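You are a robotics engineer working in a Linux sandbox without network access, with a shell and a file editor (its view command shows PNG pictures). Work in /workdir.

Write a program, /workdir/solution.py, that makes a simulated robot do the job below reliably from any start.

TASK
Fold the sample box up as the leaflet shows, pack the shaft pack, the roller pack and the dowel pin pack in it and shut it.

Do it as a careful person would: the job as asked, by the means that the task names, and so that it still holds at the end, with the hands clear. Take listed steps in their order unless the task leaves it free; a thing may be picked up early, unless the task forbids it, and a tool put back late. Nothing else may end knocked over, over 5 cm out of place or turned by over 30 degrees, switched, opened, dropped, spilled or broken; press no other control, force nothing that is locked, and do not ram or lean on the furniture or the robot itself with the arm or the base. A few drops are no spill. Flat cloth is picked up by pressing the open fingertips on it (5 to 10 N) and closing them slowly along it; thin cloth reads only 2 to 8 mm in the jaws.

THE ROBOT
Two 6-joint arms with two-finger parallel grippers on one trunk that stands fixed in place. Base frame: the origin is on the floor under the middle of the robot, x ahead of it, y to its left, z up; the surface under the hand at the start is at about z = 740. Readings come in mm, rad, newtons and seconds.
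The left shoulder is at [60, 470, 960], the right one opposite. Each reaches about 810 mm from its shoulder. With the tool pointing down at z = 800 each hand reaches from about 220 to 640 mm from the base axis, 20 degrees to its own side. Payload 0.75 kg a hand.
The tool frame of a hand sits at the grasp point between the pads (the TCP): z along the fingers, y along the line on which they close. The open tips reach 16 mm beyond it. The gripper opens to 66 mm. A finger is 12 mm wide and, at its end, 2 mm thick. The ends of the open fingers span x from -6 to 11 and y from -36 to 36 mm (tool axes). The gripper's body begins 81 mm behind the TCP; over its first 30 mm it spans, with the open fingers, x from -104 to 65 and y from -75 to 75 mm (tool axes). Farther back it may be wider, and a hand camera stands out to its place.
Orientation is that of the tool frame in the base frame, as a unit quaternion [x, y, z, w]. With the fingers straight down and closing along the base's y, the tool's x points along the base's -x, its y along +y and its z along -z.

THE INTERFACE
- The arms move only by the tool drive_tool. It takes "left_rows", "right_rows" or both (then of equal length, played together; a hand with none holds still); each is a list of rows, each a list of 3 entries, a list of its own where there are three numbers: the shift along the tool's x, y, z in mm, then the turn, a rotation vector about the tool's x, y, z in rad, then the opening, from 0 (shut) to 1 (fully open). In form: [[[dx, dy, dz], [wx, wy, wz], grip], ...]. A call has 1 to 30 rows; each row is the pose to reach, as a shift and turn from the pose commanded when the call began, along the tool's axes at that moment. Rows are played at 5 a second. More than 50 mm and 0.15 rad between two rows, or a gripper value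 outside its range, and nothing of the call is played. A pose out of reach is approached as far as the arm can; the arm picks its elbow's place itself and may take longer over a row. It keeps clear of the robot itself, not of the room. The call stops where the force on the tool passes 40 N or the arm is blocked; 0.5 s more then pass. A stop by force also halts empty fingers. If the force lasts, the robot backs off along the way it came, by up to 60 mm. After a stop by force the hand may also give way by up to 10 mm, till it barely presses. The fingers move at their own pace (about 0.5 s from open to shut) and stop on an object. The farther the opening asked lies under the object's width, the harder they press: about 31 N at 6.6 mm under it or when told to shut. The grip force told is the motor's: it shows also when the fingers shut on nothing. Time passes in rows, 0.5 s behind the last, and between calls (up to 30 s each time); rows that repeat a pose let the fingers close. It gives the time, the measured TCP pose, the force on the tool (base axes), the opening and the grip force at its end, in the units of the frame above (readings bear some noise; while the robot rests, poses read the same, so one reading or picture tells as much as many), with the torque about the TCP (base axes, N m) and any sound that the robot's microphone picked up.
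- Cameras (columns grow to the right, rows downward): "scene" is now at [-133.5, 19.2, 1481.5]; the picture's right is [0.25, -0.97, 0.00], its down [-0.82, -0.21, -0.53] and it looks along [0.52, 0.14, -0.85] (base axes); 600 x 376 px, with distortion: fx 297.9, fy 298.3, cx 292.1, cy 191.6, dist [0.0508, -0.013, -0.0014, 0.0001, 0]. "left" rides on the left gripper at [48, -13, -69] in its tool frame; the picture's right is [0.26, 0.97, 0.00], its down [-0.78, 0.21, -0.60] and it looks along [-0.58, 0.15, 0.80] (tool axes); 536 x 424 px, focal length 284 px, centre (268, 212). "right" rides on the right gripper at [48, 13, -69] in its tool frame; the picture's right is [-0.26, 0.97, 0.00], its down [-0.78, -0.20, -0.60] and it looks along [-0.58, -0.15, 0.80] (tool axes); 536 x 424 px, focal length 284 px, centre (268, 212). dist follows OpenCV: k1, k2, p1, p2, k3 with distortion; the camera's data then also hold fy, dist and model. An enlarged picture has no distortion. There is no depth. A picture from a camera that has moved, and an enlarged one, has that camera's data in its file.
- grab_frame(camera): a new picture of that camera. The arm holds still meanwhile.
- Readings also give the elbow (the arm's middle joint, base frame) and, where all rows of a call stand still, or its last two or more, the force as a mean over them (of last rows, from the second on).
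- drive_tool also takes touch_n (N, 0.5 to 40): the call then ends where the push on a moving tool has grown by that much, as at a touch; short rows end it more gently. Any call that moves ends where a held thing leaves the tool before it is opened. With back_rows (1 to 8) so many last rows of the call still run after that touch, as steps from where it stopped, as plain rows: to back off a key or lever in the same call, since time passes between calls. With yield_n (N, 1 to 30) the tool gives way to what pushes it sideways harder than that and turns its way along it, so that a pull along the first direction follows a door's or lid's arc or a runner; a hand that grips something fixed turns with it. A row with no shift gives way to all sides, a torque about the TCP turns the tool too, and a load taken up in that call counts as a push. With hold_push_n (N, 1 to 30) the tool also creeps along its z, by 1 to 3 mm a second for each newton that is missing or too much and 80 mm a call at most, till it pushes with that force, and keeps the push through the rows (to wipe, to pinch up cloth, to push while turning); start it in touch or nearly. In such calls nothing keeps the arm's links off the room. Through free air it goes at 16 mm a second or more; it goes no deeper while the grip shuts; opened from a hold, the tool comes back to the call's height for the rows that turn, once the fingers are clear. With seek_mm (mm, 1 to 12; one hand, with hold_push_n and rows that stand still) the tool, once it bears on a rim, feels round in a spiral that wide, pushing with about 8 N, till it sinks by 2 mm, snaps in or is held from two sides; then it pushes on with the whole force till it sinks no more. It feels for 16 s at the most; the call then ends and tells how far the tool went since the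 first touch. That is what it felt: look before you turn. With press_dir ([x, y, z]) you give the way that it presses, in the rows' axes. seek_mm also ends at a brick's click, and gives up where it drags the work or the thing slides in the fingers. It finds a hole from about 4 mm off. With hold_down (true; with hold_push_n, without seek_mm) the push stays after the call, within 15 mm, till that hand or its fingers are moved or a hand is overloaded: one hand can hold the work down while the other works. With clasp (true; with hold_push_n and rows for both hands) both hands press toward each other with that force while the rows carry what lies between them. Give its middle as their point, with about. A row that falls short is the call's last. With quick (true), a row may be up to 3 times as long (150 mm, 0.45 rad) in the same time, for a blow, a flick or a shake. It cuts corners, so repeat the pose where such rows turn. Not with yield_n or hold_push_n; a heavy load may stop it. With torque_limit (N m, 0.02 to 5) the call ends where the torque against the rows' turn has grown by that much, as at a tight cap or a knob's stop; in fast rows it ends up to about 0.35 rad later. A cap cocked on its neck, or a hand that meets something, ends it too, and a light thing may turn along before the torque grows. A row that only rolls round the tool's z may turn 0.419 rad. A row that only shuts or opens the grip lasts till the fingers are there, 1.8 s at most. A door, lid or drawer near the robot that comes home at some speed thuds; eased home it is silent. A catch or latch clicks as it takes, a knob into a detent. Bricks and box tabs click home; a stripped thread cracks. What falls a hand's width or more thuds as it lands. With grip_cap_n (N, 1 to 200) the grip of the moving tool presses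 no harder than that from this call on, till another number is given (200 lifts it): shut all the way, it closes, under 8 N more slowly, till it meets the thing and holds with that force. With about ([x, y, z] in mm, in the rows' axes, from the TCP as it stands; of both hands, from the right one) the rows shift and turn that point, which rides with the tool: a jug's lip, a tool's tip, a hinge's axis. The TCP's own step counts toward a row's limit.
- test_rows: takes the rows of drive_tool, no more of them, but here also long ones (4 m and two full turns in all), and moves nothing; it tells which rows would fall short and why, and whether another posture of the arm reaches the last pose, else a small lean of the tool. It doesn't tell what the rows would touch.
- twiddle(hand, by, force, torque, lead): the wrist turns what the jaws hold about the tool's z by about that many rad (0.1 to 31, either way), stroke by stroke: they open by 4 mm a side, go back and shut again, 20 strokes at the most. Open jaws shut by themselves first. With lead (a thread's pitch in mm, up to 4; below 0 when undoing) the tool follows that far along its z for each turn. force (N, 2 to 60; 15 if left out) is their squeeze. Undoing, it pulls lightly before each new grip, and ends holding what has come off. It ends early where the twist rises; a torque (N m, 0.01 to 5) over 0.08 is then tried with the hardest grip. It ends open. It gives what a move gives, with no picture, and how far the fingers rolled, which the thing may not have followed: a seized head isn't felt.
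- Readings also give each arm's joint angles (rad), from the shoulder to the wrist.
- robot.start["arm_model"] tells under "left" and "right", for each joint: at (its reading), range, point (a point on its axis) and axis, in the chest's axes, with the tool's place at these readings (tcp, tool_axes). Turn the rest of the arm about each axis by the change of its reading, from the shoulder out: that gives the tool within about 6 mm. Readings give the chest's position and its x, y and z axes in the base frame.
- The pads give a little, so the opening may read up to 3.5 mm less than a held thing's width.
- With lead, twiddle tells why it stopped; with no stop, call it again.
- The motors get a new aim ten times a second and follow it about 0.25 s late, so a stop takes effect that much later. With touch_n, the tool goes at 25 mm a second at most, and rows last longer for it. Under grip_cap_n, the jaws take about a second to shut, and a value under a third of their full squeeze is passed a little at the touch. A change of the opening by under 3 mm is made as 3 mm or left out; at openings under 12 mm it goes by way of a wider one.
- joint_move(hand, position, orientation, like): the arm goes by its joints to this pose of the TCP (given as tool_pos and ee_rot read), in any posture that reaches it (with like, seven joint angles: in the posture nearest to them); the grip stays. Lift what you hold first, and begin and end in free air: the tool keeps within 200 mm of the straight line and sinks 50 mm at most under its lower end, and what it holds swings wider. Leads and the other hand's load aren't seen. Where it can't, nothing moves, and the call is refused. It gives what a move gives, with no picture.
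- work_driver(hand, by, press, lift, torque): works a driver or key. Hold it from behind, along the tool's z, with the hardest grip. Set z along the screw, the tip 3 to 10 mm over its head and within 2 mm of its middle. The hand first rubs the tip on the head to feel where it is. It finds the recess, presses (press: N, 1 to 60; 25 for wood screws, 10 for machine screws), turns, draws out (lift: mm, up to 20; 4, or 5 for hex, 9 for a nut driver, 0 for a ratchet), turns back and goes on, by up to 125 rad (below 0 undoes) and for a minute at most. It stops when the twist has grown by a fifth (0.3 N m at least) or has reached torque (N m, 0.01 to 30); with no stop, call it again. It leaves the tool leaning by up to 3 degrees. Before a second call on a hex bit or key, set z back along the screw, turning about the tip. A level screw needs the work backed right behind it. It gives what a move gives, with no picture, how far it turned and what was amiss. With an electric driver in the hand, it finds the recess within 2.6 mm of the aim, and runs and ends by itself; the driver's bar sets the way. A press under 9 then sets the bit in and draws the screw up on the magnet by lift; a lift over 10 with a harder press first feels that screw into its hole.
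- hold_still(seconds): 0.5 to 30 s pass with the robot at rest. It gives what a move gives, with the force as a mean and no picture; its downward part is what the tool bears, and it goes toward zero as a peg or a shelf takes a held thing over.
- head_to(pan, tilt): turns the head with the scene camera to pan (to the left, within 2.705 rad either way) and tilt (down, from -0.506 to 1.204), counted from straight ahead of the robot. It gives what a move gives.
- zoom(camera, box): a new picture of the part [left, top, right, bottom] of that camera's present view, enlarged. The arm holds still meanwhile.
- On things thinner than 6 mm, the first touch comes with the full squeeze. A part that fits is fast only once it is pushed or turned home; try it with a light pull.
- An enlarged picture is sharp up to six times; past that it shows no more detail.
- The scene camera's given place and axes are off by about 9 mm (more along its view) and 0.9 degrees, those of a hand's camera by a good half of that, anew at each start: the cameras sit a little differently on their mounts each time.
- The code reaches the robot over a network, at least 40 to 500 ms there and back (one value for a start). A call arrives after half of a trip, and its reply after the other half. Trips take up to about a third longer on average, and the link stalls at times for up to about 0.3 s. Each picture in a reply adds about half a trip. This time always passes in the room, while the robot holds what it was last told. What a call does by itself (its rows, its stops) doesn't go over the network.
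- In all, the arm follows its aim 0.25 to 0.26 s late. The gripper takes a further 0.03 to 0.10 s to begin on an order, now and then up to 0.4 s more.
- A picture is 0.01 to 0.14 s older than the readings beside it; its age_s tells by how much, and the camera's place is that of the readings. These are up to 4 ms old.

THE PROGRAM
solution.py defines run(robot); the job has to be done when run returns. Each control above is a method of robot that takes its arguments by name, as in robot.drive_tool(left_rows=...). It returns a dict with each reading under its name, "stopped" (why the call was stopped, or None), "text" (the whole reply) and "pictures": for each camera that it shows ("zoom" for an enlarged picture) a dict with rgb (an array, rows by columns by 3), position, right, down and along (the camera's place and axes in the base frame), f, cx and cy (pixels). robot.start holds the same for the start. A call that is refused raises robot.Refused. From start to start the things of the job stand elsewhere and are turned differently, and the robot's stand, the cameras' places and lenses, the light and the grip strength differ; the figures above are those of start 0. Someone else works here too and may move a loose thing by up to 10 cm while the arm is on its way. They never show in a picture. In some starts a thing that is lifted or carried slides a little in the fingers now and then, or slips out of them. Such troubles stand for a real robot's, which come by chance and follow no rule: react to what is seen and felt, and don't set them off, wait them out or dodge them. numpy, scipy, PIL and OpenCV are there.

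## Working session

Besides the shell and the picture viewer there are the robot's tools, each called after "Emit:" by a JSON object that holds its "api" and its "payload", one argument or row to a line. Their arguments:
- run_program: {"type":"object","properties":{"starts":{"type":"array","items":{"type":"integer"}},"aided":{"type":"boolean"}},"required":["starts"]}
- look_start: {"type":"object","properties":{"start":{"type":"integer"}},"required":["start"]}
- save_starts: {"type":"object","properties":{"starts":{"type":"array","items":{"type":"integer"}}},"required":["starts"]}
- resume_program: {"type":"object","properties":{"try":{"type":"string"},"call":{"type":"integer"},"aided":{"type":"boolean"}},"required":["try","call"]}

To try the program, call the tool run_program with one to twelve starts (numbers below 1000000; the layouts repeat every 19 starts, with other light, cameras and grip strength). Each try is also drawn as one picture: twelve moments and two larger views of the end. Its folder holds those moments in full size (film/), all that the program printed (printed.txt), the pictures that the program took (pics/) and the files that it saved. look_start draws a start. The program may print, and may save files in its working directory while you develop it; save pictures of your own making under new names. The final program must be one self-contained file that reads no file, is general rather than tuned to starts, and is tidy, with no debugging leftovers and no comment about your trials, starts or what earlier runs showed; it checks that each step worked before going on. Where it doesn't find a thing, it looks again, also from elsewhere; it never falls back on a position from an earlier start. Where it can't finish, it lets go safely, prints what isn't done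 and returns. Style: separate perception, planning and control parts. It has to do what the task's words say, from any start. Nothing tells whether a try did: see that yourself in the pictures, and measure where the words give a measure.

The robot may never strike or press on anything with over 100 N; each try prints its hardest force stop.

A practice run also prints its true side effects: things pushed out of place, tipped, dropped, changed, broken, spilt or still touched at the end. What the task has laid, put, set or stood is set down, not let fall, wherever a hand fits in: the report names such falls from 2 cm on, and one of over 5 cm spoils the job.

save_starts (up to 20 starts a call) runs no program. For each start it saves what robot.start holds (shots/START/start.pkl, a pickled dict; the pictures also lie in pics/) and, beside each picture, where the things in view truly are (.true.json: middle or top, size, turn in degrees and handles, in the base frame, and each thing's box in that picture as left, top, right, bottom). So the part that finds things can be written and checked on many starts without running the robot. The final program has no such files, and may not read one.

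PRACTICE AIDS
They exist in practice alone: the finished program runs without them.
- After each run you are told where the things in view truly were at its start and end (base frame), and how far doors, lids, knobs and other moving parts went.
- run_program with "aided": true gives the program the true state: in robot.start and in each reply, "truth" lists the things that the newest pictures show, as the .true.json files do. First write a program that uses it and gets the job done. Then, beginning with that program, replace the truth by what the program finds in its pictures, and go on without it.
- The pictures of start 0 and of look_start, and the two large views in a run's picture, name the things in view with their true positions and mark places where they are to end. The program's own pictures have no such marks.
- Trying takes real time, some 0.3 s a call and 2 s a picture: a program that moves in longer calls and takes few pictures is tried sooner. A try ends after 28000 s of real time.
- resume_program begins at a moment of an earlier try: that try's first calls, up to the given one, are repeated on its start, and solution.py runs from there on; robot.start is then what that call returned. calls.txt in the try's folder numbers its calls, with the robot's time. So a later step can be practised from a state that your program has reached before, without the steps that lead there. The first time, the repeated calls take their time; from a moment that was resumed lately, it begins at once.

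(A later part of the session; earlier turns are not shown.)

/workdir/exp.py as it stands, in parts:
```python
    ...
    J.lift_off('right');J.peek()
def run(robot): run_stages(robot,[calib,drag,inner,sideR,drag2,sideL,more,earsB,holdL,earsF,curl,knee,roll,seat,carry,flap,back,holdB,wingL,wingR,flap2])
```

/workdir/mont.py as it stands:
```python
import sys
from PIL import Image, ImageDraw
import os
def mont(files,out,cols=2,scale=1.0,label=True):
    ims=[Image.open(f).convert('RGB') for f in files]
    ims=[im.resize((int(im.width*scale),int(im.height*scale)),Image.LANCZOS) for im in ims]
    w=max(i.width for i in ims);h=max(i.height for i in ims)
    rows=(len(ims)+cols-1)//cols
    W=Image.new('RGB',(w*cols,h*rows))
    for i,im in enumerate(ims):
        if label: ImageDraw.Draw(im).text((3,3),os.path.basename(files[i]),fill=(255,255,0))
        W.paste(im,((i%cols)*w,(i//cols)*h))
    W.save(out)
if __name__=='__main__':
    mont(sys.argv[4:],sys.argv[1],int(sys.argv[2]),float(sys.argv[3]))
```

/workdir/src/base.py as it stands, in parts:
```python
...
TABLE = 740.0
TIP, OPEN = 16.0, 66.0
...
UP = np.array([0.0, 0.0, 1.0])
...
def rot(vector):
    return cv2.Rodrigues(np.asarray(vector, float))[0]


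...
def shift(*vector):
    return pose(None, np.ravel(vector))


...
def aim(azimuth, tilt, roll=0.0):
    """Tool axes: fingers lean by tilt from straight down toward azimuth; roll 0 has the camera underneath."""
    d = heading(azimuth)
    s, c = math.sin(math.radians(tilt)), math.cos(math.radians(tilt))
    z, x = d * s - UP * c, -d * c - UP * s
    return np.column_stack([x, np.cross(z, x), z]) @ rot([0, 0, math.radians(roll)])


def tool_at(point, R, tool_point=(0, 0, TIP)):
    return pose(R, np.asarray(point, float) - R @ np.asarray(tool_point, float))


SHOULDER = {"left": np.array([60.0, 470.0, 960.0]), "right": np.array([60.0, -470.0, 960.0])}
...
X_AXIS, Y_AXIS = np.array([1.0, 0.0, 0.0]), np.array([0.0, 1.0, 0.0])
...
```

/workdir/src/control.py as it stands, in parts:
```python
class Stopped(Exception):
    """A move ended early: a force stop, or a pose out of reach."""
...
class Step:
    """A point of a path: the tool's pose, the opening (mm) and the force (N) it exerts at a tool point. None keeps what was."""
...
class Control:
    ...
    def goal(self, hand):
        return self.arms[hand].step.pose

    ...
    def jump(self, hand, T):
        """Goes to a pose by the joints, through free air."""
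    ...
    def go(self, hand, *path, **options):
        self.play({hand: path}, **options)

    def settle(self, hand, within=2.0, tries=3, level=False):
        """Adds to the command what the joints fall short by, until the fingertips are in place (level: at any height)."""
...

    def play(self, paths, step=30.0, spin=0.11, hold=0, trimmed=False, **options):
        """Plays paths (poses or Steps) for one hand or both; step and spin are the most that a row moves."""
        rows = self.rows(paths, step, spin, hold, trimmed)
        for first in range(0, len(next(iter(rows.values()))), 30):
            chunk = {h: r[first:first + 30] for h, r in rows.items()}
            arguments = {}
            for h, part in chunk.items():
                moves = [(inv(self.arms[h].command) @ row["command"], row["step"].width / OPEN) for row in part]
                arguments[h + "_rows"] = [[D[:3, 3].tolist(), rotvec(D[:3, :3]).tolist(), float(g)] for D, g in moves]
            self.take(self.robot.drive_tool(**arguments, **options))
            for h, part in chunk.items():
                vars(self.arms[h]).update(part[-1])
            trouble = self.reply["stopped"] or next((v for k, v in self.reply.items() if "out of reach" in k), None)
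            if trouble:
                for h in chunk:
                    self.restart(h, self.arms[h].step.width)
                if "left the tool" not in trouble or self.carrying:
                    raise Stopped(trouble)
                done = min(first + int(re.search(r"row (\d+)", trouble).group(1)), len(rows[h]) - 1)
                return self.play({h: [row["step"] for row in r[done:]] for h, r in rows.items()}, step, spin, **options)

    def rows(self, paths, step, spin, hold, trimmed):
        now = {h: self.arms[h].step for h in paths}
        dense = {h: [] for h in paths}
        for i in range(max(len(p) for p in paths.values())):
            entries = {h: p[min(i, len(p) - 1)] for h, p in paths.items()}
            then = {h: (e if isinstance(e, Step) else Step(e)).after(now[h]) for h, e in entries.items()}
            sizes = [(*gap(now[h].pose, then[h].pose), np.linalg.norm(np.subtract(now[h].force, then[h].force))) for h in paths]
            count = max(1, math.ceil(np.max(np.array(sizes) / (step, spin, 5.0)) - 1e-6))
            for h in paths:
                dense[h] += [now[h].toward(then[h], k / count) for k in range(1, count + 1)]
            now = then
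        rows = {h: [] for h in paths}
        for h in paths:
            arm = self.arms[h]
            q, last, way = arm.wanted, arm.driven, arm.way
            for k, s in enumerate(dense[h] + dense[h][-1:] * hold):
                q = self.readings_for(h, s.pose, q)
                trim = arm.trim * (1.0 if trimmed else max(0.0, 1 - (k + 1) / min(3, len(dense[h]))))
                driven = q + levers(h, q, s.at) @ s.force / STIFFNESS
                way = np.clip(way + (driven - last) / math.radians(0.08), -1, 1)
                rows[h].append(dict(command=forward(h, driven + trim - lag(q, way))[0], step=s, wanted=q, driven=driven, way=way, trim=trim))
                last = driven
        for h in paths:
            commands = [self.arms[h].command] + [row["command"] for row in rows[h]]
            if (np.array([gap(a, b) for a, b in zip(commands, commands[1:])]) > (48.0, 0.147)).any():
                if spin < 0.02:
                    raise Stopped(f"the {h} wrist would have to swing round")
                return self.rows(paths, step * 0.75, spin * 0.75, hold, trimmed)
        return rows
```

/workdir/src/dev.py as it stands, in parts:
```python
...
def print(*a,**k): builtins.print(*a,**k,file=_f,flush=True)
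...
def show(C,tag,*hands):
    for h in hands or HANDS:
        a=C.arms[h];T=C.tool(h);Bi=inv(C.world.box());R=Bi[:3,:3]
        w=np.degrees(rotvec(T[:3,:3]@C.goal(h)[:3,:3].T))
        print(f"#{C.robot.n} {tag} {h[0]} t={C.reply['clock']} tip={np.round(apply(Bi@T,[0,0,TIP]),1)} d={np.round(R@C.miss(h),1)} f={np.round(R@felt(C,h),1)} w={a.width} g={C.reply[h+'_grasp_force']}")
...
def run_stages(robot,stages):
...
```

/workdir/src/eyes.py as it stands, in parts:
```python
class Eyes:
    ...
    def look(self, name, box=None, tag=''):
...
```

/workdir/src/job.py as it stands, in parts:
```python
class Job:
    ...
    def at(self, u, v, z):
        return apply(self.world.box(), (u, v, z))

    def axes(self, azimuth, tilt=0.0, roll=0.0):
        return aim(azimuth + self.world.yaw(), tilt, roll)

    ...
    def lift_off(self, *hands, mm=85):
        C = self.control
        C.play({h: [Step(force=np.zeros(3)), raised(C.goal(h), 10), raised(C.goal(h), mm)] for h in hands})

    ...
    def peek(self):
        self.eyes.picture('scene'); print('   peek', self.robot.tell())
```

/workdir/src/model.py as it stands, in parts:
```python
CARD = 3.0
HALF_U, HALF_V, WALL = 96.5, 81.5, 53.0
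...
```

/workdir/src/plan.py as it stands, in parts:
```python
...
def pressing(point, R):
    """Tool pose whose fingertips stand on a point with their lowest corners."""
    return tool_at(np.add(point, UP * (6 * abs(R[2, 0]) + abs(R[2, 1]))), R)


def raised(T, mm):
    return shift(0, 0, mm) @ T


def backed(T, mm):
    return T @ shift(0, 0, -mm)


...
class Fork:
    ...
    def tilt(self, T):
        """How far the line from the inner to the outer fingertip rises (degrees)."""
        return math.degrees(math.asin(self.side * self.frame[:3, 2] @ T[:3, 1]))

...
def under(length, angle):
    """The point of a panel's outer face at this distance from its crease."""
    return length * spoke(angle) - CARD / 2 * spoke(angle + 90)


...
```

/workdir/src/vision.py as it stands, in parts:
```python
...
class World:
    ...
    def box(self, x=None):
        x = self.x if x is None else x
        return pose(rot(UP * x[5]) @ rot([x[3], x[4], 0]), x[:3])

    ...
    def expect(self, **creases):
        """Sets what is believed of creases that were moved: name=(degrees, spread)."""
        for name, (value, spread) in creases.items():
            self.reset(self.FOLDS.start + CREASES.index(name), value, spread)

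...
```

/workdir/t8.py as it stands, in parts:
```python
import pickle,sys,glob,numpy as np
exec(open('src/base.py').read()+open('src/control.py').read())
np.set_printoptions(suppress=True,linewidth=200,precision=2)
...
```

```bash
cd /workdir && ls runs/039_start10 runs/039_start10/film | head -80; ./lg 39 | tail -30; cat dry.py | head -80
```

```text
runs/039_start10:
calls.txt
ck_flap2.pkl
ck_holdB.pkl
ck_wingL.pkl
ck_wingR.pkl
film
film.png
fit281_left.png
fit293_left.png
fit306_left.png
fit319_left.png
fit331_left.png
fit345_left.png
fit357_left.png
lags.pkl
log.txt
pics
printed.txt
solution.py

runs/039_start10/film:
00_358s.png
01_377s.png
02_417s.png
03_418s.png
04_420s.png
05_468s.png
06_477s.png
07_504s.png
08_513s.png
09_515s.png
10_539s.png
11_540s.png
== checkpoint holdB call 281 t=427.9
  lift wingL [-13.89  -1.39   1.5 ] 57.7
  lifted 43.8
  #293  left s=0.51 n=61 z=3 [398.6 -45.5] -1.0 front=90 top=79 inner=100 flap=19 sideR=86 earBR=85~2 earFR=89 sideL=86 earBL=87~2 earFL=89 wingL=5~3 | T [404.0, -35.0, 773.0] 0.0 23 back=23 earBL=88 earBR=84 sideL=89 sideR=89 flap=20 inner=100 top=79 front=90
  lift wingL [-14.66  -0.94   1.5 ] 59.4
  lifted 51.0
  #306  left s=0.49 n=56 z=1 [398.5 -46. ] -0.9 front=90 top=79 inner=100 flap=19 sideR=86 earBR=85~2 earFR=89 sideL=86 earBL=87~2 earFL=89 wingL=18~2 | T [404.0, -35.0, 773.0] 0.0 23 back=23 earBL=88 earBR=84 wingL=20 sideL=89 sideR=89 flap=20 inner=100 top=79 front=90
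#310 push start l t=470.7 tip=[-107.9  224.7    5.4] d=[-0.5  0.6 -0.3] f=[ 0.4 -0.8 -2.1] w=65.5 g=0.0
#312 pushed l t=476.5 tip=[-28.1 225.3   8.8] d=[-1.   1.2  0. ] f=[ 3.4 -3.6 -7.3] w=66.1 g=0.3
   peek [404.0, -35.0, 773.0] 0.0 23 back=23 wingL=172 earBL=88 earBR=84 flap=20 sideL=89 sideR=89 inner=100 top=79
#314 flattened l t=477.8 tip=[-28.4 225.5   8.9] d=[-1.2  1.3  0.1] f=[ 1.7 -1.9 -9.8] w=65.5 g=0.0
   peek [404.0, -35.0, 773.0] 0.0 23 back=23 wingL=172 earBL=88 earBR=84 flap=20 sideL=89 sideR=89 inner=100 top=79
  #319  left NOFIT [398.5 -46. ] -0.9 front=90 top=79 inner=100 flap=19 sideR=86 earBR=85~2 earFR=89 sideL=86 earBL=87~2 earFL=89 wingL=100~4 | T [404.0, -35.0, 773.0] 0.0 23 back=23 earBL=88 earBR=84 wingL=98 sideL=89 sideR=89 flap=20 inner=100 top=79 front=90
== checkpoint wingL call 319 t=482.6
  lift wingR [-13.75  -0.56   1.5 ] 58.3
  lifted 51.9
  #331  left s=0.49 n=59 z=5 [402.1 -44.8] -0.1 front=90 top=79 inner=100 flap=19 sideR=85 earBR=85~2 earFR=89 wingR=22~3 sideL=86 earBL=87~2 earFL=89 wingL=100~4 | T [404.0, -35.0, 773.0] 0.0 23 back=23 earBL=88 earBR=84 wingR=20 sideL=89 sideR=89 wingL=97 flap=20 inner=100 top=79
#336 push start l t=507.7 tip=[103.6 221.8   5. ] d=[-2.5 -2.4 -1.3] f=[0.1 0.4 0.3] w=66.1 g=0.6
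#338 pushed l t=513.3 tip=[ 26.2 223.6   9.5] d=[-1.  -0.5  0.7] f=[-2.8  1.9 -0.5] w=66.1 g=0.5
   peek [404.0, -35.0, 773.0] 0.0 23 back=23 wingR=172 earBL=88 earBR=84 flap=20 wingL=97 sideL=89 sideR=89 inner=100 top=79
#340 flattened l t=514.6 tip=[ 26.2 223.6   9.5] d=[-1.  -0.5  0.7] f=[-1.4  1.1 -5. ] w=66.1 g=0.4
   peek [404.0, -35.0, 773.0] 0.0 23 back=23 wingR=172 earBL=88 earBR=84 flap=20 wingL=97 sideL=89 sideR=89 inner=100 top=79
  #345  left s=0.41 n=47 z=3 [402.6 -42.7] -0.1 front=90 top=79 inner=100 flap=19 sideR=85 earBR=84~2 earFR=89 wingR=96 sideL=86 earBL=87~2 earFL=89 wingL=100~4 | T [404.0, -35.0, 773.0] 0.0 23 back=23 earBL=88 earBR=84 wingR=97 sideL=89 sideR=89 flap=20 wingL=97 inner=100 top=79
== checkpoint wingR call 345 t=519.4
#350 push start l t=526.7 tip=[ -1.9 304.    3.4] d=[-1.9  1.4 -1.1] f=[-0.9  0.5  2.9] w=65.8 g=0.2
#352 pushed l t=531.3 tip=[ -1.1 238.9  29.2] d=[-1.1  0.6 -1.1] f=[ 2.  -2.8 -2.8] w=66.1 g=1.0
   peek [404.0, -35.0, 773.0] 0.0 23 back=23 flap=119 earBL=88 earBR=84 wingL=97 wingR=97 sideL=89 sideR=89 inner=100 top=79
  #357  left s=0.41 n=78 z=8 [401.3 -42.7] -0.1 front=90 top=79 inner=100 flap=61 sideR=85 earBR=84 earFR=89 wingR=96 sideL=87 earBL=87~2 earFL=89 wingL=97 | T [404.0, -35.0, 773.0] 0.0 23 back=23 earBL=88 earBR=84 flap=62 sideL=89 sideR=89 wingR=97 wingL=97 inner=100 top=79
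   peek [404.0, -41.0, 752.0] 0.0 7 flap=62 back=22 earBR=84 earBL=88 lid=-2 wingR=97 wingL=97 sideR=89 sideL=89 top=79 inner=100
== checkpoint flap2 call 359 t=539.3
"""dry run of solution.py: ideal arms, reports joint margins and clearances per call"""
import sys,os,pickle,json,glob
import numpy as np
from scipy.spatial import cKDTree
os.makedirs('/tmp/dry',exist_ok=True); src=open('/workdir/solution.py').read(); os.chdir('/tmp/dry')
G={};exec(compile(src,'solution.py','exec'),G);globals().update({k:v for k,v in G.items() if k not in('print','__name__')})
S=int(sys.argv[1]) if len(sys.argv)>1 else 10
start=pickle.load(open(f'/workdir/shots/{S}/start.pkl','rb'))
start['truth']=json.load(open(f'/workdir/shots/{S}/pics/000_scene.true.json'))['things']
def surf(c,n=7):
    t=np.linspace(0,1,n);a,b,d=np.meshgrid(t,t,t,indexing='ij');m=(a%1==0)|(b%1==0)|(d%1==0);a,b,d=a[m],b[m],d[m]
    c=c.reshape(2,2,2,3);return sum(c[i,j,k]*((a if i else 1-a)*(b if j else 1-b)*(d if k else 1-d))[:,None] for i in(0,1) for j in(0,1) for k in(0,1))
BODY=np.vstack([surf(b,9) for b in HAND_BODY])
def fingers(w): return np.vstack([surf(finger_corners(s,w)[4*k:4*k+8],8) for s in(1,-1) for k in range(3)])
def links(h,q):
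    p=forward(h,q)[1];t=np.linspace(0,1,15)[:,None]
    return np.vstack([p[1]+(p[2]-p[1])*t,p[2]+(p[3]-p[2])*t])
def card_dist(W,pts):
    out={};fr=fold(W.angles())
    for n,p in PANELS.items():
        q=apply(inv(W.box()@fr[n]),pts);a=(q[:,:2]@p.normals.T-p.offsets).max(1);b=np.abs(q[:,2]-1.5)-1.5
        out[n]=np.where((a<0)&(b<0),np.maximum(a,b),np.hypot(np.maximum(a,0),np.maximum(b,0))).min()
    return out
def check(C,states,tag):
    rep={}
    def low(k,v): rep[k]=min(rep.get(k,1e9),v)
    for st in states:
        P={}
        for h in HANDS:
            a=C.arms[h];q,w=st.get(h,(a.q,a.width));T=C.world.tool(h,q,forward(h,q)[0]);P[h]=(apply(T,BODY),apply(T,fingers(w)),links(h,q))
            if h in st:
                low('margin',100*min((q-LIMITS[:,0]).min(),(LIMITS[:,1]-q).min(),q[2]-CRANK-0.15));low('pitch',np.degrees(abs(q[4])))
                low('table',P[h][0][:,2].min()-TABLE);low('xmin',P[h][0][:,0].min()-142);low('xmax',555-(P[h][0][:,0]-0.7*(P[h][0][:,2]-TABLE)).max())
                for n,d in card_dist(C.world,P[h][0]).items(): low('body-'+n,d)
                for n,d in card_dist(C.world,P[h][1]).items(): low('fing-'+n,d+6)
        A,B=[np.vstack(P[h][:2]) for h in HANDS]
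        low('hands',cKDTree(A).query(B)[0].min()-10);low('arms',min(cKDTree(P['left'][2]).query(B)[0].min(),cKDTree(P['right'][2]).query(A)[0].min())-45)
    bad={k:int(round(v-6*k.startswith('fing')+10*(k=='hands'))) for k,v in rep.items() if v<12}
    f=sys._getframe(2)
    while f.f_code.co_name in('go','settle','g'): f=f.f_back
    if bad: print(f'{f.f_code.co_name}:{f.f_lineno}',tag,bad)
def body_gap(T):
    p=apply(T,BODY); p=p[p[:,2]<880]
    return p[:,0].min()-178 if len(p) else 99
class R:
    Refused=Exception
    def __init__(s): s.start=start
    def __getattr__(s,n): return lambda **k: dict(start,stopped=None,pictures={})
CLK=[0]
def setarm(C,h,q,w):
    a=C.arms[h];a.q=q.copy();a.read=forward(h,q)[0];a.width=w
def play(C,paths,step=30.0,spin=0.11,hold=0,trimmed=False,**o):
    rows=C.rows(paths,step,spin,hold,trimmed);n=len(next(iter(rows.values())));CLK[0]+=n*0.2+0.9
    W={h:(lambda r:max(r['step'].width,55 if 'grip_cap_n' in o or (C.arms[h].width==55) else 0) if r['step'].width==0 and ('grip_cap_n' in o or C.arms[h].width==55) else r['step'].width) for h in rows}
    for h in rows:
        Cs=[C.arms[h].command]+[r['command'] for r in rows[h]]
        g=np.array([gap(a,b) for a,b in zip(Cs,Cs[1:])]).max(0)
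        if g[0]>50 or g[1]>0.15: print('ROW TOO LONG',g)
    check(C,[{h:(rows[h][i]['wanted'],W[h](rows[h][i])) for h in rows} for i in range(n)],'go '+'+'.join(rows))
    for h in rows:
        m=min(min((q-LIMITS[:,0]).min(),(LIMITS[:,1]-q).min()) for q in [r['driven'] for r in rows[h]])
        b=min(body_gap(r['command']) for r in rows[h])
        if m<0.04 or b<8: f=sys._getframe(2); print(f'{f.f_code.co_name}:{f.f_lineno} DRIVEN',h,round(m*100),'body',round(b))
    for h in rows: vars(C.arms[h]).update(rows[h][-1]);setarm(C,h,rows[h][-1]['wanted'],W[h](rows[h][-1]))
def jump(C,h,T):
    a=C.arms[h];q=C.readings_for(h,T);CLK[0]+=3
    check(C,[{h:(a.q+(q-a.q)*t,a.width)} for t in np.linspace(0,1,12)],'jump '+h)
    a.command,a.wanted,a.driven=forward(h,q)[0],q,q;a.step=Step(T,force=np.zeros(3)).after(a.step);setarm(C,h,q,a.width)
Control.play,Control.jump=play,jump
Control.take=(lambda old: lambda s,r: old(s,r) if not hasattr(s,'reply') else None)(Control.take)
Eyes.look=lambda s,*a,**k: {'score':1,'panels':{n:(9,9) for n in PANELS}}
Eyes.picture=lambda *a,**k:None;G['tipzoom']=G['tile']=lambda *a:None
G['show']=lambda *a:None;G['DRY']=True
G['print']=lambda *a,**k: print(*a) if isinstance(a[0],str) and a[0].startswith(('==','Trace','skip','!')) else None
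G['run'](R());print('sim s',round(CLK[0]))
```

```bash
cd /workdir && python3 mont.py m.png 2 1 runs/039_start10/film/11_540s.png runs/039_start10/fit357_left.png; python3 -c "
import json
d=json.load(open('shots/10/pics/000_scene.true.json'))
for t in d['things']:
    if 'pack' in t['name'] or t['name']=='sample box' or 'lid' in t['name']: print(t)
print([k for k in d])
"
```

```text
{'name': 'sample box', 'centre': [347.0, 102.0, 741.0], 'size': [193.0, 163.0, 3.0], 'yaw': -10.0, 'tilt': 0, 'foot_top_z': [740.0, 743.0], 'box': [243, 165, 298, 216]}
{'name': 'shaft pack', 'centre': [576.0, -216.0, 752.0], 'size': [164.0, 24.0, 24.0], 'yaw': 97.0, 'tilt': 0, 'foot_top_z': [740.0, 764.0], 'box': [333, 142, 374, 152]}
{'name': 'roller pack', 'centre': [481.0, -209.0, 754.0], 'size': [86.0, 30.0, 28.0], 'yaw': 160.0, 'tilt': 0, 'foot_top_z': [740.0, 768.0], 'box': [345, 153, 360, 175]}
{'name': 'dowel pin pack', 'centre': [258.0, -245.0, 750.0], 'size': [70.0, 44.0, 20.0], 'yaw': -124.0, 'tilt': 0, 'foot_top_z': [740.0, 760.0], 'box': [356, 204, 381, 226]}
{'name': 'sample box lid', 'centre': [384.0, 310.0, 741.0], 'moves': 'turns', 'axis': [0.98, -0.17, 0.0], 'pivot': [371.0, 235.0, 741.0], 'now': 0.0, 'shut_open': [90.0, 0.0], 'box': [190, 156, 246, 202]}
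['time_s', 'things']
```

View /workdir/m.png

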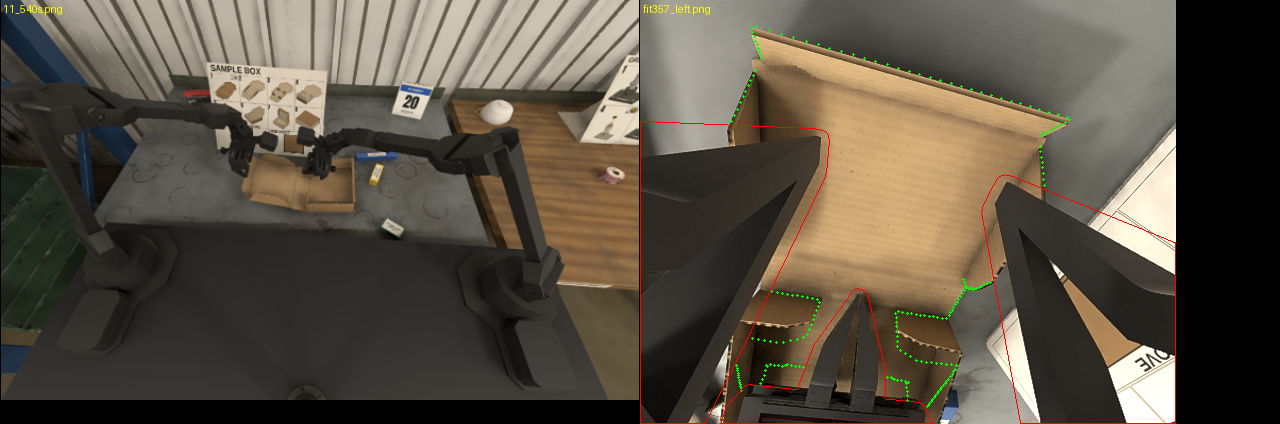

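```bash
cd /workdir && cat >> src/plan.py <<'EOF'


LID = 153.0
BEHIND, BEFORE = 1, -1


class Section:
    """The hand working in an upright plane along the box's v axis, one finger above the other."""

    def __init__(self, box, u, end):
        self.box, self.u, self.end = box, u, end

    def pose(self, which, point, tilt, width):
        """Tool pose with the upper (1) or lower (-1) fingertip at (v, z), leaning in from its end of the box by tilt."""
        R = rot(-X_AXIS * self.end * math.radians(tilt)) @ aim(0, 0)
        return self.box @ tool_at((self.u, *point), R, self.finger(which, width))

    def finger(self, which, width):
        return np.array([0.0, -which * self.end * width / 2, TIP])

    def step(self, which, point, tilt, width, force=(0, 0)):
        return Step(self.pose(which, point, tilt, width), width, self.box[:3, :3] @ (0, *force), self.finger(which, width))


def on_lid(ajar, along, below):
    """(v, z) of a point of the lid, with the back wall upright and the lid this many degrees open."""
    c, s = math.cos(math.radians(ajar)), math.sin(math.radians(ajar))
    return np.array([HALF_V - along * c - below * s, WALL + CARD / 2 + along * s - below * c])


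def swing_path(section):
    """The shut fingers lift the lid by its far end, then slide down it and spread till the lower one holds the back wall."""
    def behind(radius, angle):
        return under(radius, angle)[::2] + (HALF_V, CARD / 2)

    path = [section.step(1, (HALF_V + 235, 22), 52, 0), section.step(1, (HALF_V + 192, 22), 52, 0)]
    path += [section.step(1, behind(r, a), tilt, 0) for r, a, tilt in ((188, 18, 54), (186, 34, 58), (184, 50, 62), (178, 65, 66), (160, 78, 70), (130, 85, 72))]
    return path + [section.step(-1, (HALF_V + 14, 48), 72, 55), section.step(-1, (HALF_V + 1.5, 42), 72, OPEN, (-3, 0))]


def lean_path(section, force):
    """The hand turns about the fingertip on the back wall, so that the upper one leans the lid over."""
    return [section.step(-1, (HALF_V + 1.5, 42), tilt, OPEN, (-force, 0)) for tilt in (64, 56, 49, 43)]


def tuck_step(section, ajar, flap, slack=0.0):
    """The upper fingertip on the lid and the lower one on the flap, which is bent by this angle."""
    upper = on_lid(ajar, LID - 40, -CARD / 2)
    lower = on_lid(ajar, *(under(22, flap)[::2] + (LID, 0)))
    span = lower - upper
    return section.step(1, upper, math.degrees(math.atan2(-span[1], -span[0])), min(np.linalg.norm(span) + slack, OPEN))
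EOF
cat >> src/job.py <<'EOF'

    def take_pack(self, hand, T, width):
        C = self.control
        C.jump(hand, raised(T, 90))
        C.go(hand, Step(raised(T, 35), OPEN))
        C.settle(hand, 1.5, level=True)
        C.go(hand, T, step=15)
        C.go(hand, Step(width=0), hold=5, grip_cap_n=12)
        show(C, 'gripped', hand)
        C.go(hand, raised(T, 15), raised(T, 100), hold=2)
        show(C, 'lifted', hand); print(C.arms[hand].force)

    def put_pack(self, hand, T, width):
        C = self.control
        C.jump(hand, raised(T, 95))
        C.go(hand, raised(T, 66))
        C.settle(hand, 1.0, level=True)
        C.go(hand, raised(T, 10), step=20)
        C.settle(hand, 1.0, level=True)
        C.go(hand, raised(T, -1), step=6, hold=1)
        show(C, 'set', hand)
        C.go(hand, Step(width=width + 8), Step(), Step(), raised(T, 100), grip_cap_n=200)

    def hold_front(self, hand):
        C, T = self.control, pressing(self.at(0, -78, 57), self.axes(90, 38))
        C.jump(hand, raised(T, 60))
        C.go(hand, Step(raised(T, 10), 0))
        C.settle(hand, 1.0, level=True)
        C.go(hand, T, Step(force=-18 * UP, at=(0, 0, TIP)), step=4, hold=1)
        show(C, 'holding', hand)

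    def swing_lid(self, hand):
        C, section = self.control, Section(self.world.box(), 0, BEHIND)
        path = swing_path(section)
        C.jump(hand, raised(shift(section.box[:3, 1] * 15) @ path[0].pose, 130))
        C.go(hand, Step(raised(shift(section.box[:3, 1] * 15) @ path[0].pose, 40), 0), path[0], step=25)
        self.peek()
        for part in (path[1:4], path[4:7], path[7:9], path[9:]):
            C.go(hand, *part, step=14); show(C, 'swing', hand); self.peek()
        for s in lean_path(section, 3):
            C.go(hand, s, spin=0.06); show(C, 'lean', hand); self.peek()
        C.go(hand, lean_path(section, 1)[-1]); show(C, 'eased', hand); self.peek()

    def tuck_flap(self, hand):
        C, section = self.control, Section(self.world.box(), 0, BEFORE)
        first = tuck_step(section, 34, 62, 12)
        C.jump(hand, raised(first.pose, 55))
        C.go(hand, Step(raised(first.pose, 20), OPEN))
        C.settle(hand, 1.0)
        for ajar, flap, slack in ((28, 62, 12), (28, 80, 0), (28, 95, 0), (27, 108, 0), (19, 108, 0), (11, 108, 0)):
            C.go(hand, tuck_step(section, ajar, flap, slack), step=6, spin=0.06, hold=1); show(C, f'tuck {ajar} {flap}', hand); self.peek()
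        upper = on_lid(11, LID - 40, -CARD / 2)
        C.go(hand, section.step(1, upper, 12, 52), section.step(1, upper, 10, OPEN), hold=1); show(C, 'open', hand); self.peek()
        C.go(hand, section.step(1, on_lid(0, LID - 40, -CARD / 2), 14, OPEN, (0, -2)), step=5, hold=1); show(C, 'down', hand); self.peek()
        C.go(hand, Step(force=-8 * UP), hold=1); show(C, 'down', hand); self.peek()
EOF
python3 - <<'EOF'
s=open('/workdir/exp.py').read()
s=s[:s.index('def run(robot)')]+'''PLACES={'shaft pack':(0,46,0),'roller pack':(-35,-14,90),'dowel pin pack':(30,-14,90)}
def pack(J):
    C,W=J.control,J.world
    C.go('left',raised(C.goal('left'),60));C.jump('left',tool_at([330,400,980],aim(-30,0)))
    C.jump('right',tool_at([300,-480,950],aim(0,0)));J.peek()
    W.expect(back=(22,6),lid=(0,1))
    for n,(u,v,az) in PLACES.items():
        t=J.robot.truth[n];c=np.array(t['centre'])+(-3,-3,0);size=t['size'];d=c-SHOULDER['right'];a=math.degrees(math.atan2(d[1],d[0]))
        yaw=a+(t['yaw']-a+90)%180-90;c[2]=TABLE+0.4*size[2]
        J.take_pack('right',tool_at(c,aim(yaw,0)),size[1])
        J.put_pack('right',tool_at(J.at(u,v,CARD+0.4*size[2]),J.axes(az)),size[1]);J.peek();print(J.robot.truth[n])
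    J.eyes.look('right')
def swing(J):
    J.hold_front('right');J.swing_lid('left');J.world.expect(back=(89,2),lid=(55,5))
def tuck(J):
    C=J.control
    J.lift_off('right',mm=12);C.go('right',backed(C.goal('right'),60),Step(raised(backed(C.goal('right'),60),90),OPEN));J.peek()
    J.tuck_flap('right');J.world.expect(lid=(90,2),flap=(90,2))
    C.go('left',Step(force=np.zeros(3)),backed(C.goal('left'),60));J.peek()
    J.lift_off('right');J.peek();J.robot.hold_still(seconds=10);J.peek()
def run(robot): run_stages(robot,[calib,drag,inner,sideR,drag2,sideL,more,earsB,holdL,earsF,curl,knee,roll,seat,carry,flap,back,holdB,wingL,wingR,flap2,pack,swing,tuck])
'''
open('/workdir/exp.py','w').write(s)
EOF
./mk exp.py && ./dr 10 | sed -n '/checkpoint flap2/,$p' | cut -c1-220
```

```text
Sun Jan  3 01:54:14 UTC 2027
== checkpoint flap2 call 0 t=0.0
take_pack:1131 go right {'xmax': 0}
take_pack:1133 go right {'xmax': -25}
take_pack:1134 go right {'xmax': -25}
take_pack:1136 go right {'xmax': -14}
take_pack:1133 DRIVEN right 79 body -1
take_pack:1134 DRIVEN right 79 body -1
take_pack:1136 DRIVEN right 79 body 0
== checkpoint pack call 0 t=0.0
swing_lid:1165 go left {'body-flap': 4, 'fing-flap': 1}
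swing_lid:1165 go left {'body-lid': 0, 'body-flap': -1, 'body-wingR': -1, 'fing-lid': 0}
swing_lid:1165 go left {'body-lid': -1, 'body-flap': -1, 'body-wingR': -1, 'fing-lid': -1}
swing_lid:1167 go left {'body-lid': -1, 'body-flap': 0, 'body-wingR': 0, 'fing-lid': 3}
swing_lid:1167 go left {'body-lid': 0}
== checkpoint swing call 0 t=0.0
tuck_flap:1177 go right {'body-lid': 8, 'body-flap': 4, 'fing-lid': -1, 'fing-flap': -1}
tuck_flap:1179 go right {'body-lid': 3, 'body-flap': 2, 'fing-lid': -1, 'fing-flap': 0}
tuck_flap:1180 go right {'body-lid': 6, 'body-flap': -1, 'fing-lid': -1, 'fing-flap': -1}
tuck_flap:1181 go right {'body-lid': 10, 'body-flap': -1, 'fing-lid': -1, 'fing-flap': -1}
== checkpoint tuck call 1 t=0.0
sim s 681
```

```bash
cd /workdir
./mk exp.py 39 flap2
```

```text
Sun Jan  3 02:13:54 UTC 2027
resume runs/039_start10 call 359
```

Emit:
{"api": "resume_program", "payload": {
  "try": "runs/039_start10",
  "call": 359,
  "aided": true
}}

```text
start 10: the program ran to its end; ended at 558 s after 12 calls; force stops 1, the hardest at 40 N; side effects: sample shaft is still touched; picture: runs/041_start10/film.png
truly, at the start (base frame, mm): sample box middle [347.0, 102.0, 741.0], turned -10.0 degrees; shaft pack middle [576.0, -216.0, 752.0], turned 97.0 degrees; sample box inside top [348.0, 104.0, 743.0], turned -10.0 degrees; roller pack middle [481.0, -209.0, 754.0], turned 160.0 degrees; dowel pin pack middle [258.0, -245.0, 750.0], turned -124.0 degrees; sample box back wall middle [366.0, 209.0, 741.0], turned to -0.0 degrees (shut 90.0, open 0.0); sample box left side middle [226.0, 124.0, 741.0], turned to 0.0 degrees (shut 90.0, open 0.0); sample box front wall middle [328.0, -4.0, 741.0], turned to -0.0 degrees (shut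 90.0, open 0.0); sample box right side middle [469.0, 81.0, 741.0], turned to 0.0 degrees (shut 90.0, open 0.0); sample box left back ear middle [245.0, 229.0, 741.0], turned to 0.0 degrees (shut 90.0, open 0.0); sample box wall top middle [323.0, -34.0, 741.0], turned to -0.0 degrees (shut 90.0, open 0.0); sample box left front ear middle [207.0, 18.0, 741.0], turned to -0.0 degrees (shut 90.0, open 0.0); sample box right back ear middle [487.0, 187.0, 741.0], turned to 0.0 degrees (shut 90.0, open 0.0); sample box inner wall middle [318.0, -63.0, 741.0], turned to -0.0 degrees (shut 90.0, open 0.0); sample box right front ear middle [450.0, -25.0, 741.0], turned to -0.0 degrees (shut 90.0, open 0.0); sample box lid middle [384.0, 310.0, 741.0], turned to 0.0 degrees (shut 90.0, open 0.0)
truly, at the end (base frame, mm): sample box middle [404.0, -42.0, 741.0], turned 0.0 degrees; shaft pack middle [562.0, -223.0, 765.0], turned 97.0 degrees; sample box inside top [404.0, -40.0, 743.0], turned 0.0 degrees; roller pack middle [481.0, -209.0, 754.0], turned 160.0 degrees; dowel pin pack middle [258.0, -245.0, 750.0], turned -124.0 degrees; sample box right front ear middle [472.0, -120.0, 769.0], turned to 89.6 degrees (shut 90.0, open 0.0); sample box front wall middle [404.0, -124.0, 768.0], turned to 89.6 degrees (shut 90.0, open 0.0); sample box wall top middle [404.0, -121.0, 795.0], turned to 78.9 degrees (shut 90.0, open 0.0); sample box inner wall middle [404.0, -117.0, 770.0], turned to 100.1 degrees (shut 90.0, open 0.0); sample box right side middle [501.0, -42.0, 768.0], turned to 88.7 degrees (shut 90.0, open 0.0); sample box lid flap middle [404.0, 233.0, 840.0], turned to 61.4 degrees (shut 90.0, open 0.0); sample box left front ear middle [337.0, -121.0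, 769.0], turned to 89.6 degrees (shut 90.0, open 0.0); sample box right back ear middle [472.0, 39.0, 769.0], turned to 84.5 degrees (shut 90.0, open 0.0); sample box left lid wing middle [314.0, 155.0, 810.0], turned to 97.4 degrees (shut 90.0, open 0.0); sample box left side middle [307.0, -42.0, 768.0], turned to 88.8 degrees (shut 90.0, open 0.0); sample box lid middle [404.0, 160.0, 790.0], turned to -1.4 degrees (shut 90.0, open 0.0)
truly, parts that move: sample box back wall turns from 90 (shut) to 0 (open) degrees: -0 at the start, -0 to 23 on the way, 22.9 at the end; sample box left side turns from 90 (shut) to 0 (open) degrees: 0 at the start, 0 to 88.8 on the way, 88.8 at the end; sample box front wall turns from 90 (shut) to 0 (open) degrees: -0 at the start, -0 to 89.8 on the way, 89.6 at the end; sample box right side turns from 90 (shut) to 0 (open) degrees: 0 at the start, 0 to 88.8 on the way, 88.7 at the end; sample box left back ear turns from 90 (shut) to 0 (open) degrees: 0 at the start, 0 to 88.1 on the way, 87.5 at the end; sample box wall top turns from 90 (shut) to 0 (open) degrees: -0 at the start, -0 to 80.4 on the way, 78.9 at the end; sample box left front ear turns from 90 (shut) to 0 (open) degrees: -0 at the start, -0 to 89.6 on the way, 89.6 at the end; sample box right back ear turns from 90 (shut) to 0 (open) degrees: 0 at the start, 0 to 85 on the way, 84.5 at the end
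```

```bash
cd /workdir && ./lg 41; tail -14 runs/041_start10/calls.txt | cut -c1-200; ls runs/041_start10/film runs/041_start10/pics
```

```text
   peek [404.0, -42.0, 741.0] 0.0 0 flap=61 wingL=97 lid=-1 wingR=97 top=79 earFL=90 front=90 inner=100 back=23 earBL=88
#370 gripped r t=556.9 tip=[ 169.4 -178.8    5.8] d=[-2.7 -2.9 -3.8] f=[-0.2  0.1  3.5] w=23.8 g=10.5
   EXTRA 371 ['stopped in row 4 (right hand): the force on the tool passed its limit at 40 N (the readings are from after the stop); the commanded pose is now the measured one']
Traceback (most recent call last):
  File "solution.py", line 1255, in run_stages
    f(J); checkpoint(J,f.__name__)
    ~^^^
  File "solution.py", line 1359, in pack
    J.take_pack('right',tool_at(c,aim(yaw,0)),size[1])
    ~~~~~~~~~~~^^^^^^^^^^^^^^^^^^^^^^^^^^^^^^^^^^^^^^^
  File "solution.py", line 1136, in take_pack
    C.go(hand, raised(T, 15), raised(T, 100), hold=2)
    ~~~~^^^^^^^^^^^^^^^^^^^^^^^^^^^^^^^^^^^^^^^^^^^^^
  File "solution.py", line 585, in go
    self.play({hand: path}, **options)
    ~~~~~~~~~^^^^^^^^^^^^^^^^^^^^^^^^^
  File "solution.py", line 1217, in g
    fn(self,*a,**k)
    ~~^^^^^^^^^^^^^
  File "solution.py", line 619, in play
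    raise Stopped(trouble)
<run_path>.Stopped: stopped in row 4 (right hand): the force on the tool passed its limit at 40 N (the readings are from after the stop); the commanded pose is now the measured one

#371 fail l t=558.4 tip=[-73.9 443.4 239.1] d=[-1.6  0.9 -0.9] f=[ 0.3 -0.3  0.5] w=65.5 g=0.0
#371 fail r t=558.4 tip=[ 157.1 -185.3   18.9] d=[0. 0. 0.] f=[  1.6   0.9 -16.9] w=23.8 g=10.3
358 539.3 s drive_tool
359 539.5 s grab_frame
360 540.6 s drive_tool
361 542.1 s joint_move
362 544.2 s joint_move
363 544.4 s grab_frame
364 547.1 s joint_move
365 548.6 s drive_tool
366 549.7 s drive_tool
367 550.8 s drive_tool
368 551.9 s drive_tool
369 553.2 s drive_tool
370 556.9 s drive_tool
371 558.4 s drive_tool
runs/041_start10/film:
00_409s.png
01_431s.png
02_431s.png
03_455s.png
04_481s.png
05_507s.png
06_507s.png
07_534s.png
08_539s.png
09_544s.png
10_544s.png
11_558s.png

runs/041_start10/pics:
415_scene.json
415_scene.png
419_scene.json
419_scene.png
```

```bash
cd /workdir && python3 -c "
import cv2
a=cv2.imread('runs/041_start10/film/11_558s.png');print(a.shape)
b=cv2.imread('runs/041_start10/film.png');print(b.shape)
"; python3 - <<'EOF'
import pickle,numpy as np
np.set_printoptions(suppress=True,linewidth=200,precision=2)
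L=pickle.load(open('/workdir/runs/041_start10/lags.pkl','rb'))
for l in L[-8:]: print(l[0],l[1],l[2],np.degrees(l[3]),np.degrees(l[4]),l[10],l[11])
EOF
```

```text
(400, 640, 3)
(1000, 1280, 3)
362 jump right [ -1.82 -20.48 128.57  -1.27  69.53   0.62] [ -1.78 -19.6  128.51  -0.92  69.21   0.4 ] [6.7, -0.4, -0.5] [0.06, -0.3, -0.01]
364 jump right [ 26.84  51.88  44.92  -1.19  80.55 -68.39] [ 26.81  52.31  46.01  -1.32  80.21 -68.12] [-15.7, -8.5, -1.7] [0.06, -0.28, 0.0]
365 play right [ 26.84  55.37  49.76  -1.19  72.66 -68.39] [ 26.81  55.69  49.9   -1.2   72.82 -68.41] [3.2, 2.1, 3.2] [-0.2, 0.2, 0.05]
366 play right [ 26.59  55.73  48.88  -1.19  73.52 -68.45] [ 26.81  55.92  50.02  -1.32  72.88 -68.41] [-8.3, -2.9, 1.2] [0.18, -0.14, -0.03]
367 play right [ 26.59  56.47  47.21  -1.19  74.46 -68.45] [ 26.81  56.61  48.7   -1.32  73.8  -68.41] [-15.3, -7.8, 0.9] [0.17, -0.24, -0.02]
368 play right [ 26.59  56.92  46.24  -1.19  74.96 -68.45] [ 26.81  57.01  48.01  -1.32  74.2  -68.41] [-15.9, -8.3, 1.2] [0.2, -0.21, -0.06]
369 play right [ 26.64  58.48  50.56  -1.19  68.75 -68.39] [ 26.7   58.9   50.42  -1.32  69.21 -68.53] [3.3, 1.3, 3.9] [-0.11, 0.24, -0.03]
370 play right [ 26.64  58.48  50.56  -1.19  68.75 -68.39] [ 26.59  59.07  50.88  -1.09  68.93 -68.7 ] [-11.1, -6.0, 3.1] [0.06, -0.16, -0.01]
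```

View /workdir/runs/041_start10/film.png

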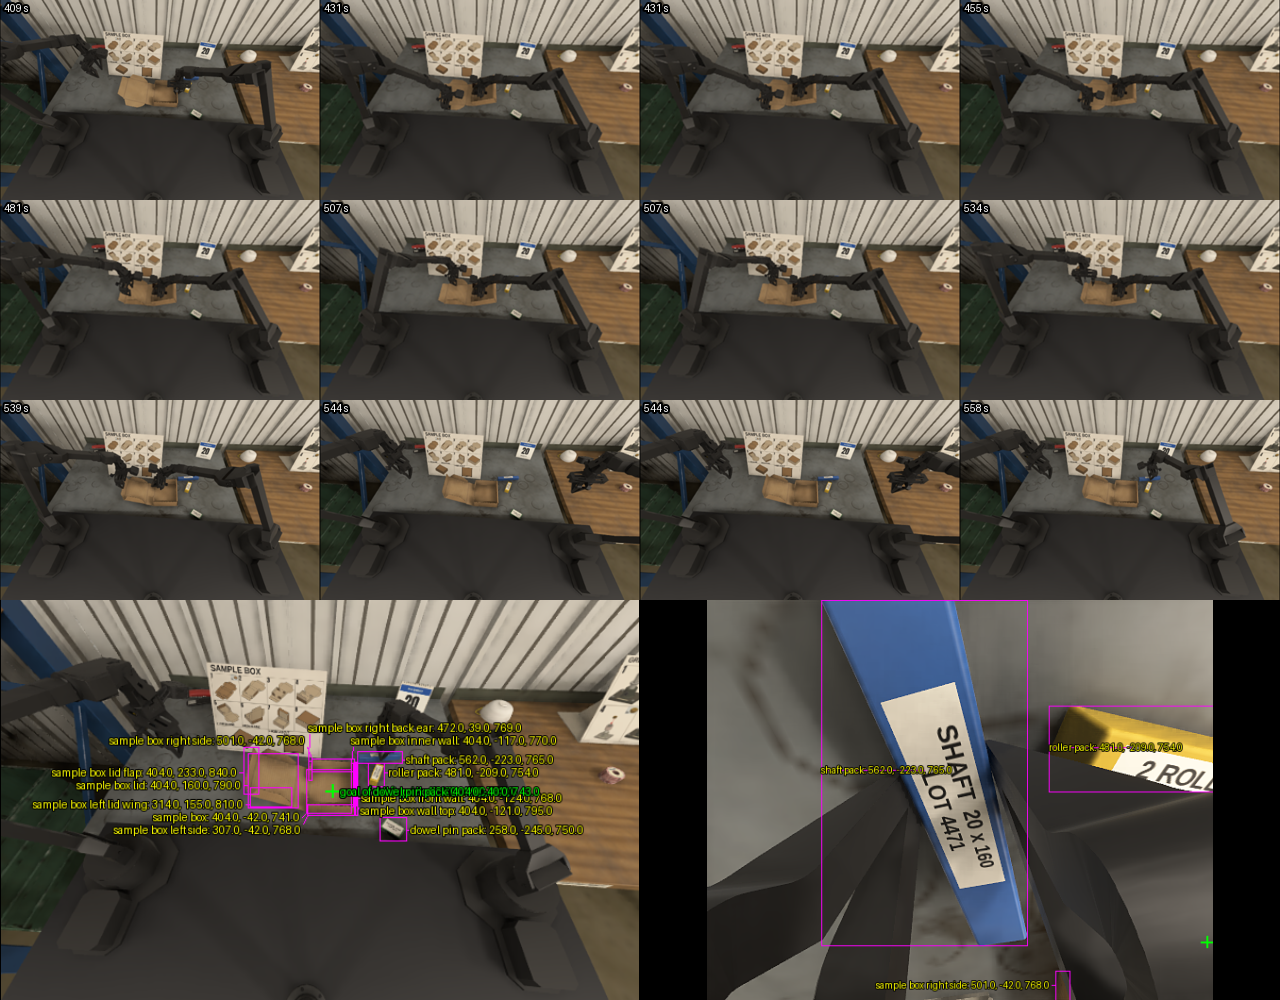

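```bash
cd /workdir && python3 - <<'EOF'
s=open('src/control.py').read()
old=s[s.index('                if "left the tool" not in trouble'):s.index('    def rows(self')]
new='''                row = re.search(r"row (\\d+)", trouble)
                strained = "passed its limit" in trouble and not wary
                if row is None or not (strained or ("left the tool" in trouble and not self.carrying)):
                    raise Stopped(trouble)
                done = min(first + int(row.group(1)) - strained, len(rows[h]) - 1)
                rest = {h: [row["step"] for row in r[done:]] for h, r in rows.items()}
                return self.play(rest, min(step, 6.0) if strained else step, spin, wary=wary or strained, **options)

'''
s=s.replace(old,new).replace('hold=0, trimmed=False, **options):\n        """Plays paths (poses or Steps) for one hand or both; step and spin are the most that a row moves."""',
 'hold=0, trimmed=False, wary=False, **options):\n        """Plays paths (poses or Steps) for one hand or both; step and spin are the most that a row moves.\n\n        The joints\' friction shows as force, so after a first force stop the rest is tried once more, slowly."""')
open('src/control.py','w').write(s)
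s=open('src/job.py').read()
s=s.replace("grip_cap_n=12)","grip_cap_n=20)").replace("C.go(hand, raised(T, 15), raised(T, 100), hold=2)","C.go(hand, raised(T, 15), raised(T, 100), step=10, hold=2)")
open('src/job.py','w').write(s)
EOF
./mk exp.py 39 flap2
```

```text
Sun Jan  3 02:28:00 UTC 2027
resume runs/039_start10 call 359
```

Emit:
{"api": "resume_program", "payload": {
  "try": "runs/039_start10",
  "call": 359,
  "aided": true
}}

```text
start 10: the program ran to its end; ended at 569 s after 20 calls; force stops 0; side effects: sample shaft is still touched; picture: runs/042_start10/film.png
truly, at the start (base frame, mm): sample box middle [347.0, 102.0, 741.0], turned -10.0 degrees; shaft pack middle [576.0, -216.0, 752.0], turned 97.0 degrees; sample box inside top [348.0, 104.0, 743.0], turned -10.0 degrees; roller pack middle [481.0, -209.0, 754.0], turned 160.0 degrees; dowel pin pack middle [258.0, -245.0, 750.0], turned -124.0 degrees; sample box back wall middle [366.0, 209.0, 741.0], turned to -0.0 degrees (shut 90.0, open 0.0); sample box left side middle [226.0, 124.0, 741.0], turned to 0.0 degrees (shut 90.0, open 0.0); sample box front wall middle [328.0, -4.0, 741.0], turned to -0.0 degrees (shut 90.0, open 0.0); sample box right side middle [469.0, 81.0, 741.0], turned to 0.0 degrees (shut 90.0, open 0.0); sample box left back ear middle [245.0, 229.0, 741.0], turned to 0.0 degrees (shut 90.0, open 0.0); sample box wall top middle [323.0, -34.0, 741.0], turned to -0.0 degrees (shut 90.0, open 0.0); sample box left front ear middle [207.0, 18.0, 741.0], turned to -0.0 degrees (shut 90.0, open 0.0); sample box right back ear middle [487.0, 187.0, 741.0], turned to 0.0 degrees (shut 90.0, open 0.0); sample box inner wall middle [318.0,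 -63.0, 741.0], turned to -0.0 degrees (shut 90.0, open 0.0); sample box right front ear middle [450.0, -25.0, 741.0], turned to -0.0 degrees (shut 90.0, open 0.0); sample box lid middle [384.0, 310.0, 741.0], turned to 0.0 degrees (shut 90.0, open 0.0)
truly, at the end (base frame, mm): sample box middle [404.0, -43.0, 741.0], turned 0.0 degrees; shaft pack middle [402.0, 1.0, 756.0], turned 0.0 degrees; sample box inside top [404.0, -41.0, 743.0], turned 0.0 degrees; roller pack middle [481.0, -209.0, 754.0], turned 160.0 degrees; dowel pin pack middle [258.0, -245.0, 750.0], turned -124.0 degrees; sample box back wall middle [403.0, 64.0, 752.0], turned to 23.0 degrees (shut 90.0, open 0.0); sample box left back ear middle [336.0, 37.0, 769.0], turned to 87.5 degrees (shut 90.0, open 0.0); sample box right back ear middle [471.0, 39.0, 769.0], turned to 84.5 degrees (shut 90.0, open 0.0); sample box left side middle [307.0, -43.0, 768.0], turned to 88.8 degrees (shut 90.0, open 0.0); sample box right side middle [501.0, -42.0, 768.0], turned to 88.7 degrees (shut 90.0, open 0.0); sample box inner wall middle [404.0, -117.0, 770.0], turned to 100.1 degrees (shut 90.0, open 0.0); sample box wall top middle [404.0, -121.0, 795.0], turned to 78.9 degrees (shut 90.0, open 0.0); sample box left front ear middle [336.0, -121.0, 769.0], turned to 89.6 degrees (shut 90.0, open 0.0); sample box right front ear middle [472.0, -121.0, 769.0], turned to 89.6 degrees (shut 90.0, open 0.0); sample box lid middle [403.0, 159.0, 790.0], turned to -1.4 degrees (shut 90.0, open 0.0); sample box left lid wing middle [314.0, 155.0, 810.0], turned to 97.4 degrees (shut 90.0, open 0.0)
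truly, parts that move: sample box back wall turns from 90 (shut) to 0 (open) degrees: -0 at the start, -0 to 23 on the way, 23 at the end; sample box left side turns from 90 (shut) to 0 (open) degrees: 0 at the start, 0 to 88.8 on the way, 88.8 at the end; sample box front wall turns from 90 (shut) to 0 (open) degrees: -0 at the start, -0 to 89.6 on the way, 89.6 at the end; sample box right side turns from 90 (shut) to 0 (open) degrees: 0 at the start, 0 to 88.7 on the way, 88.7 at the end; sample box left back ear turns from 90 (shut) to 0 (open) degrees: 0 at the start, 0 to 87.5 on the way, 87.5 at the end; sample box wall top turns from 90 (shut) to 0 (open) degrees: -0 at the start, -0 to 78.9 on the way, 78.9 at the end; sample box left front ear turns from 90 (shut) to 0 (open) degrees: -0 at the start, -0 to 89.6 on the way, 89.6 at the end; sample box right back ear turns from 90 (shut) to 0 (open) degrees: 0 at the start, 0 to 84.5 on the way, 84.5 at the end
```

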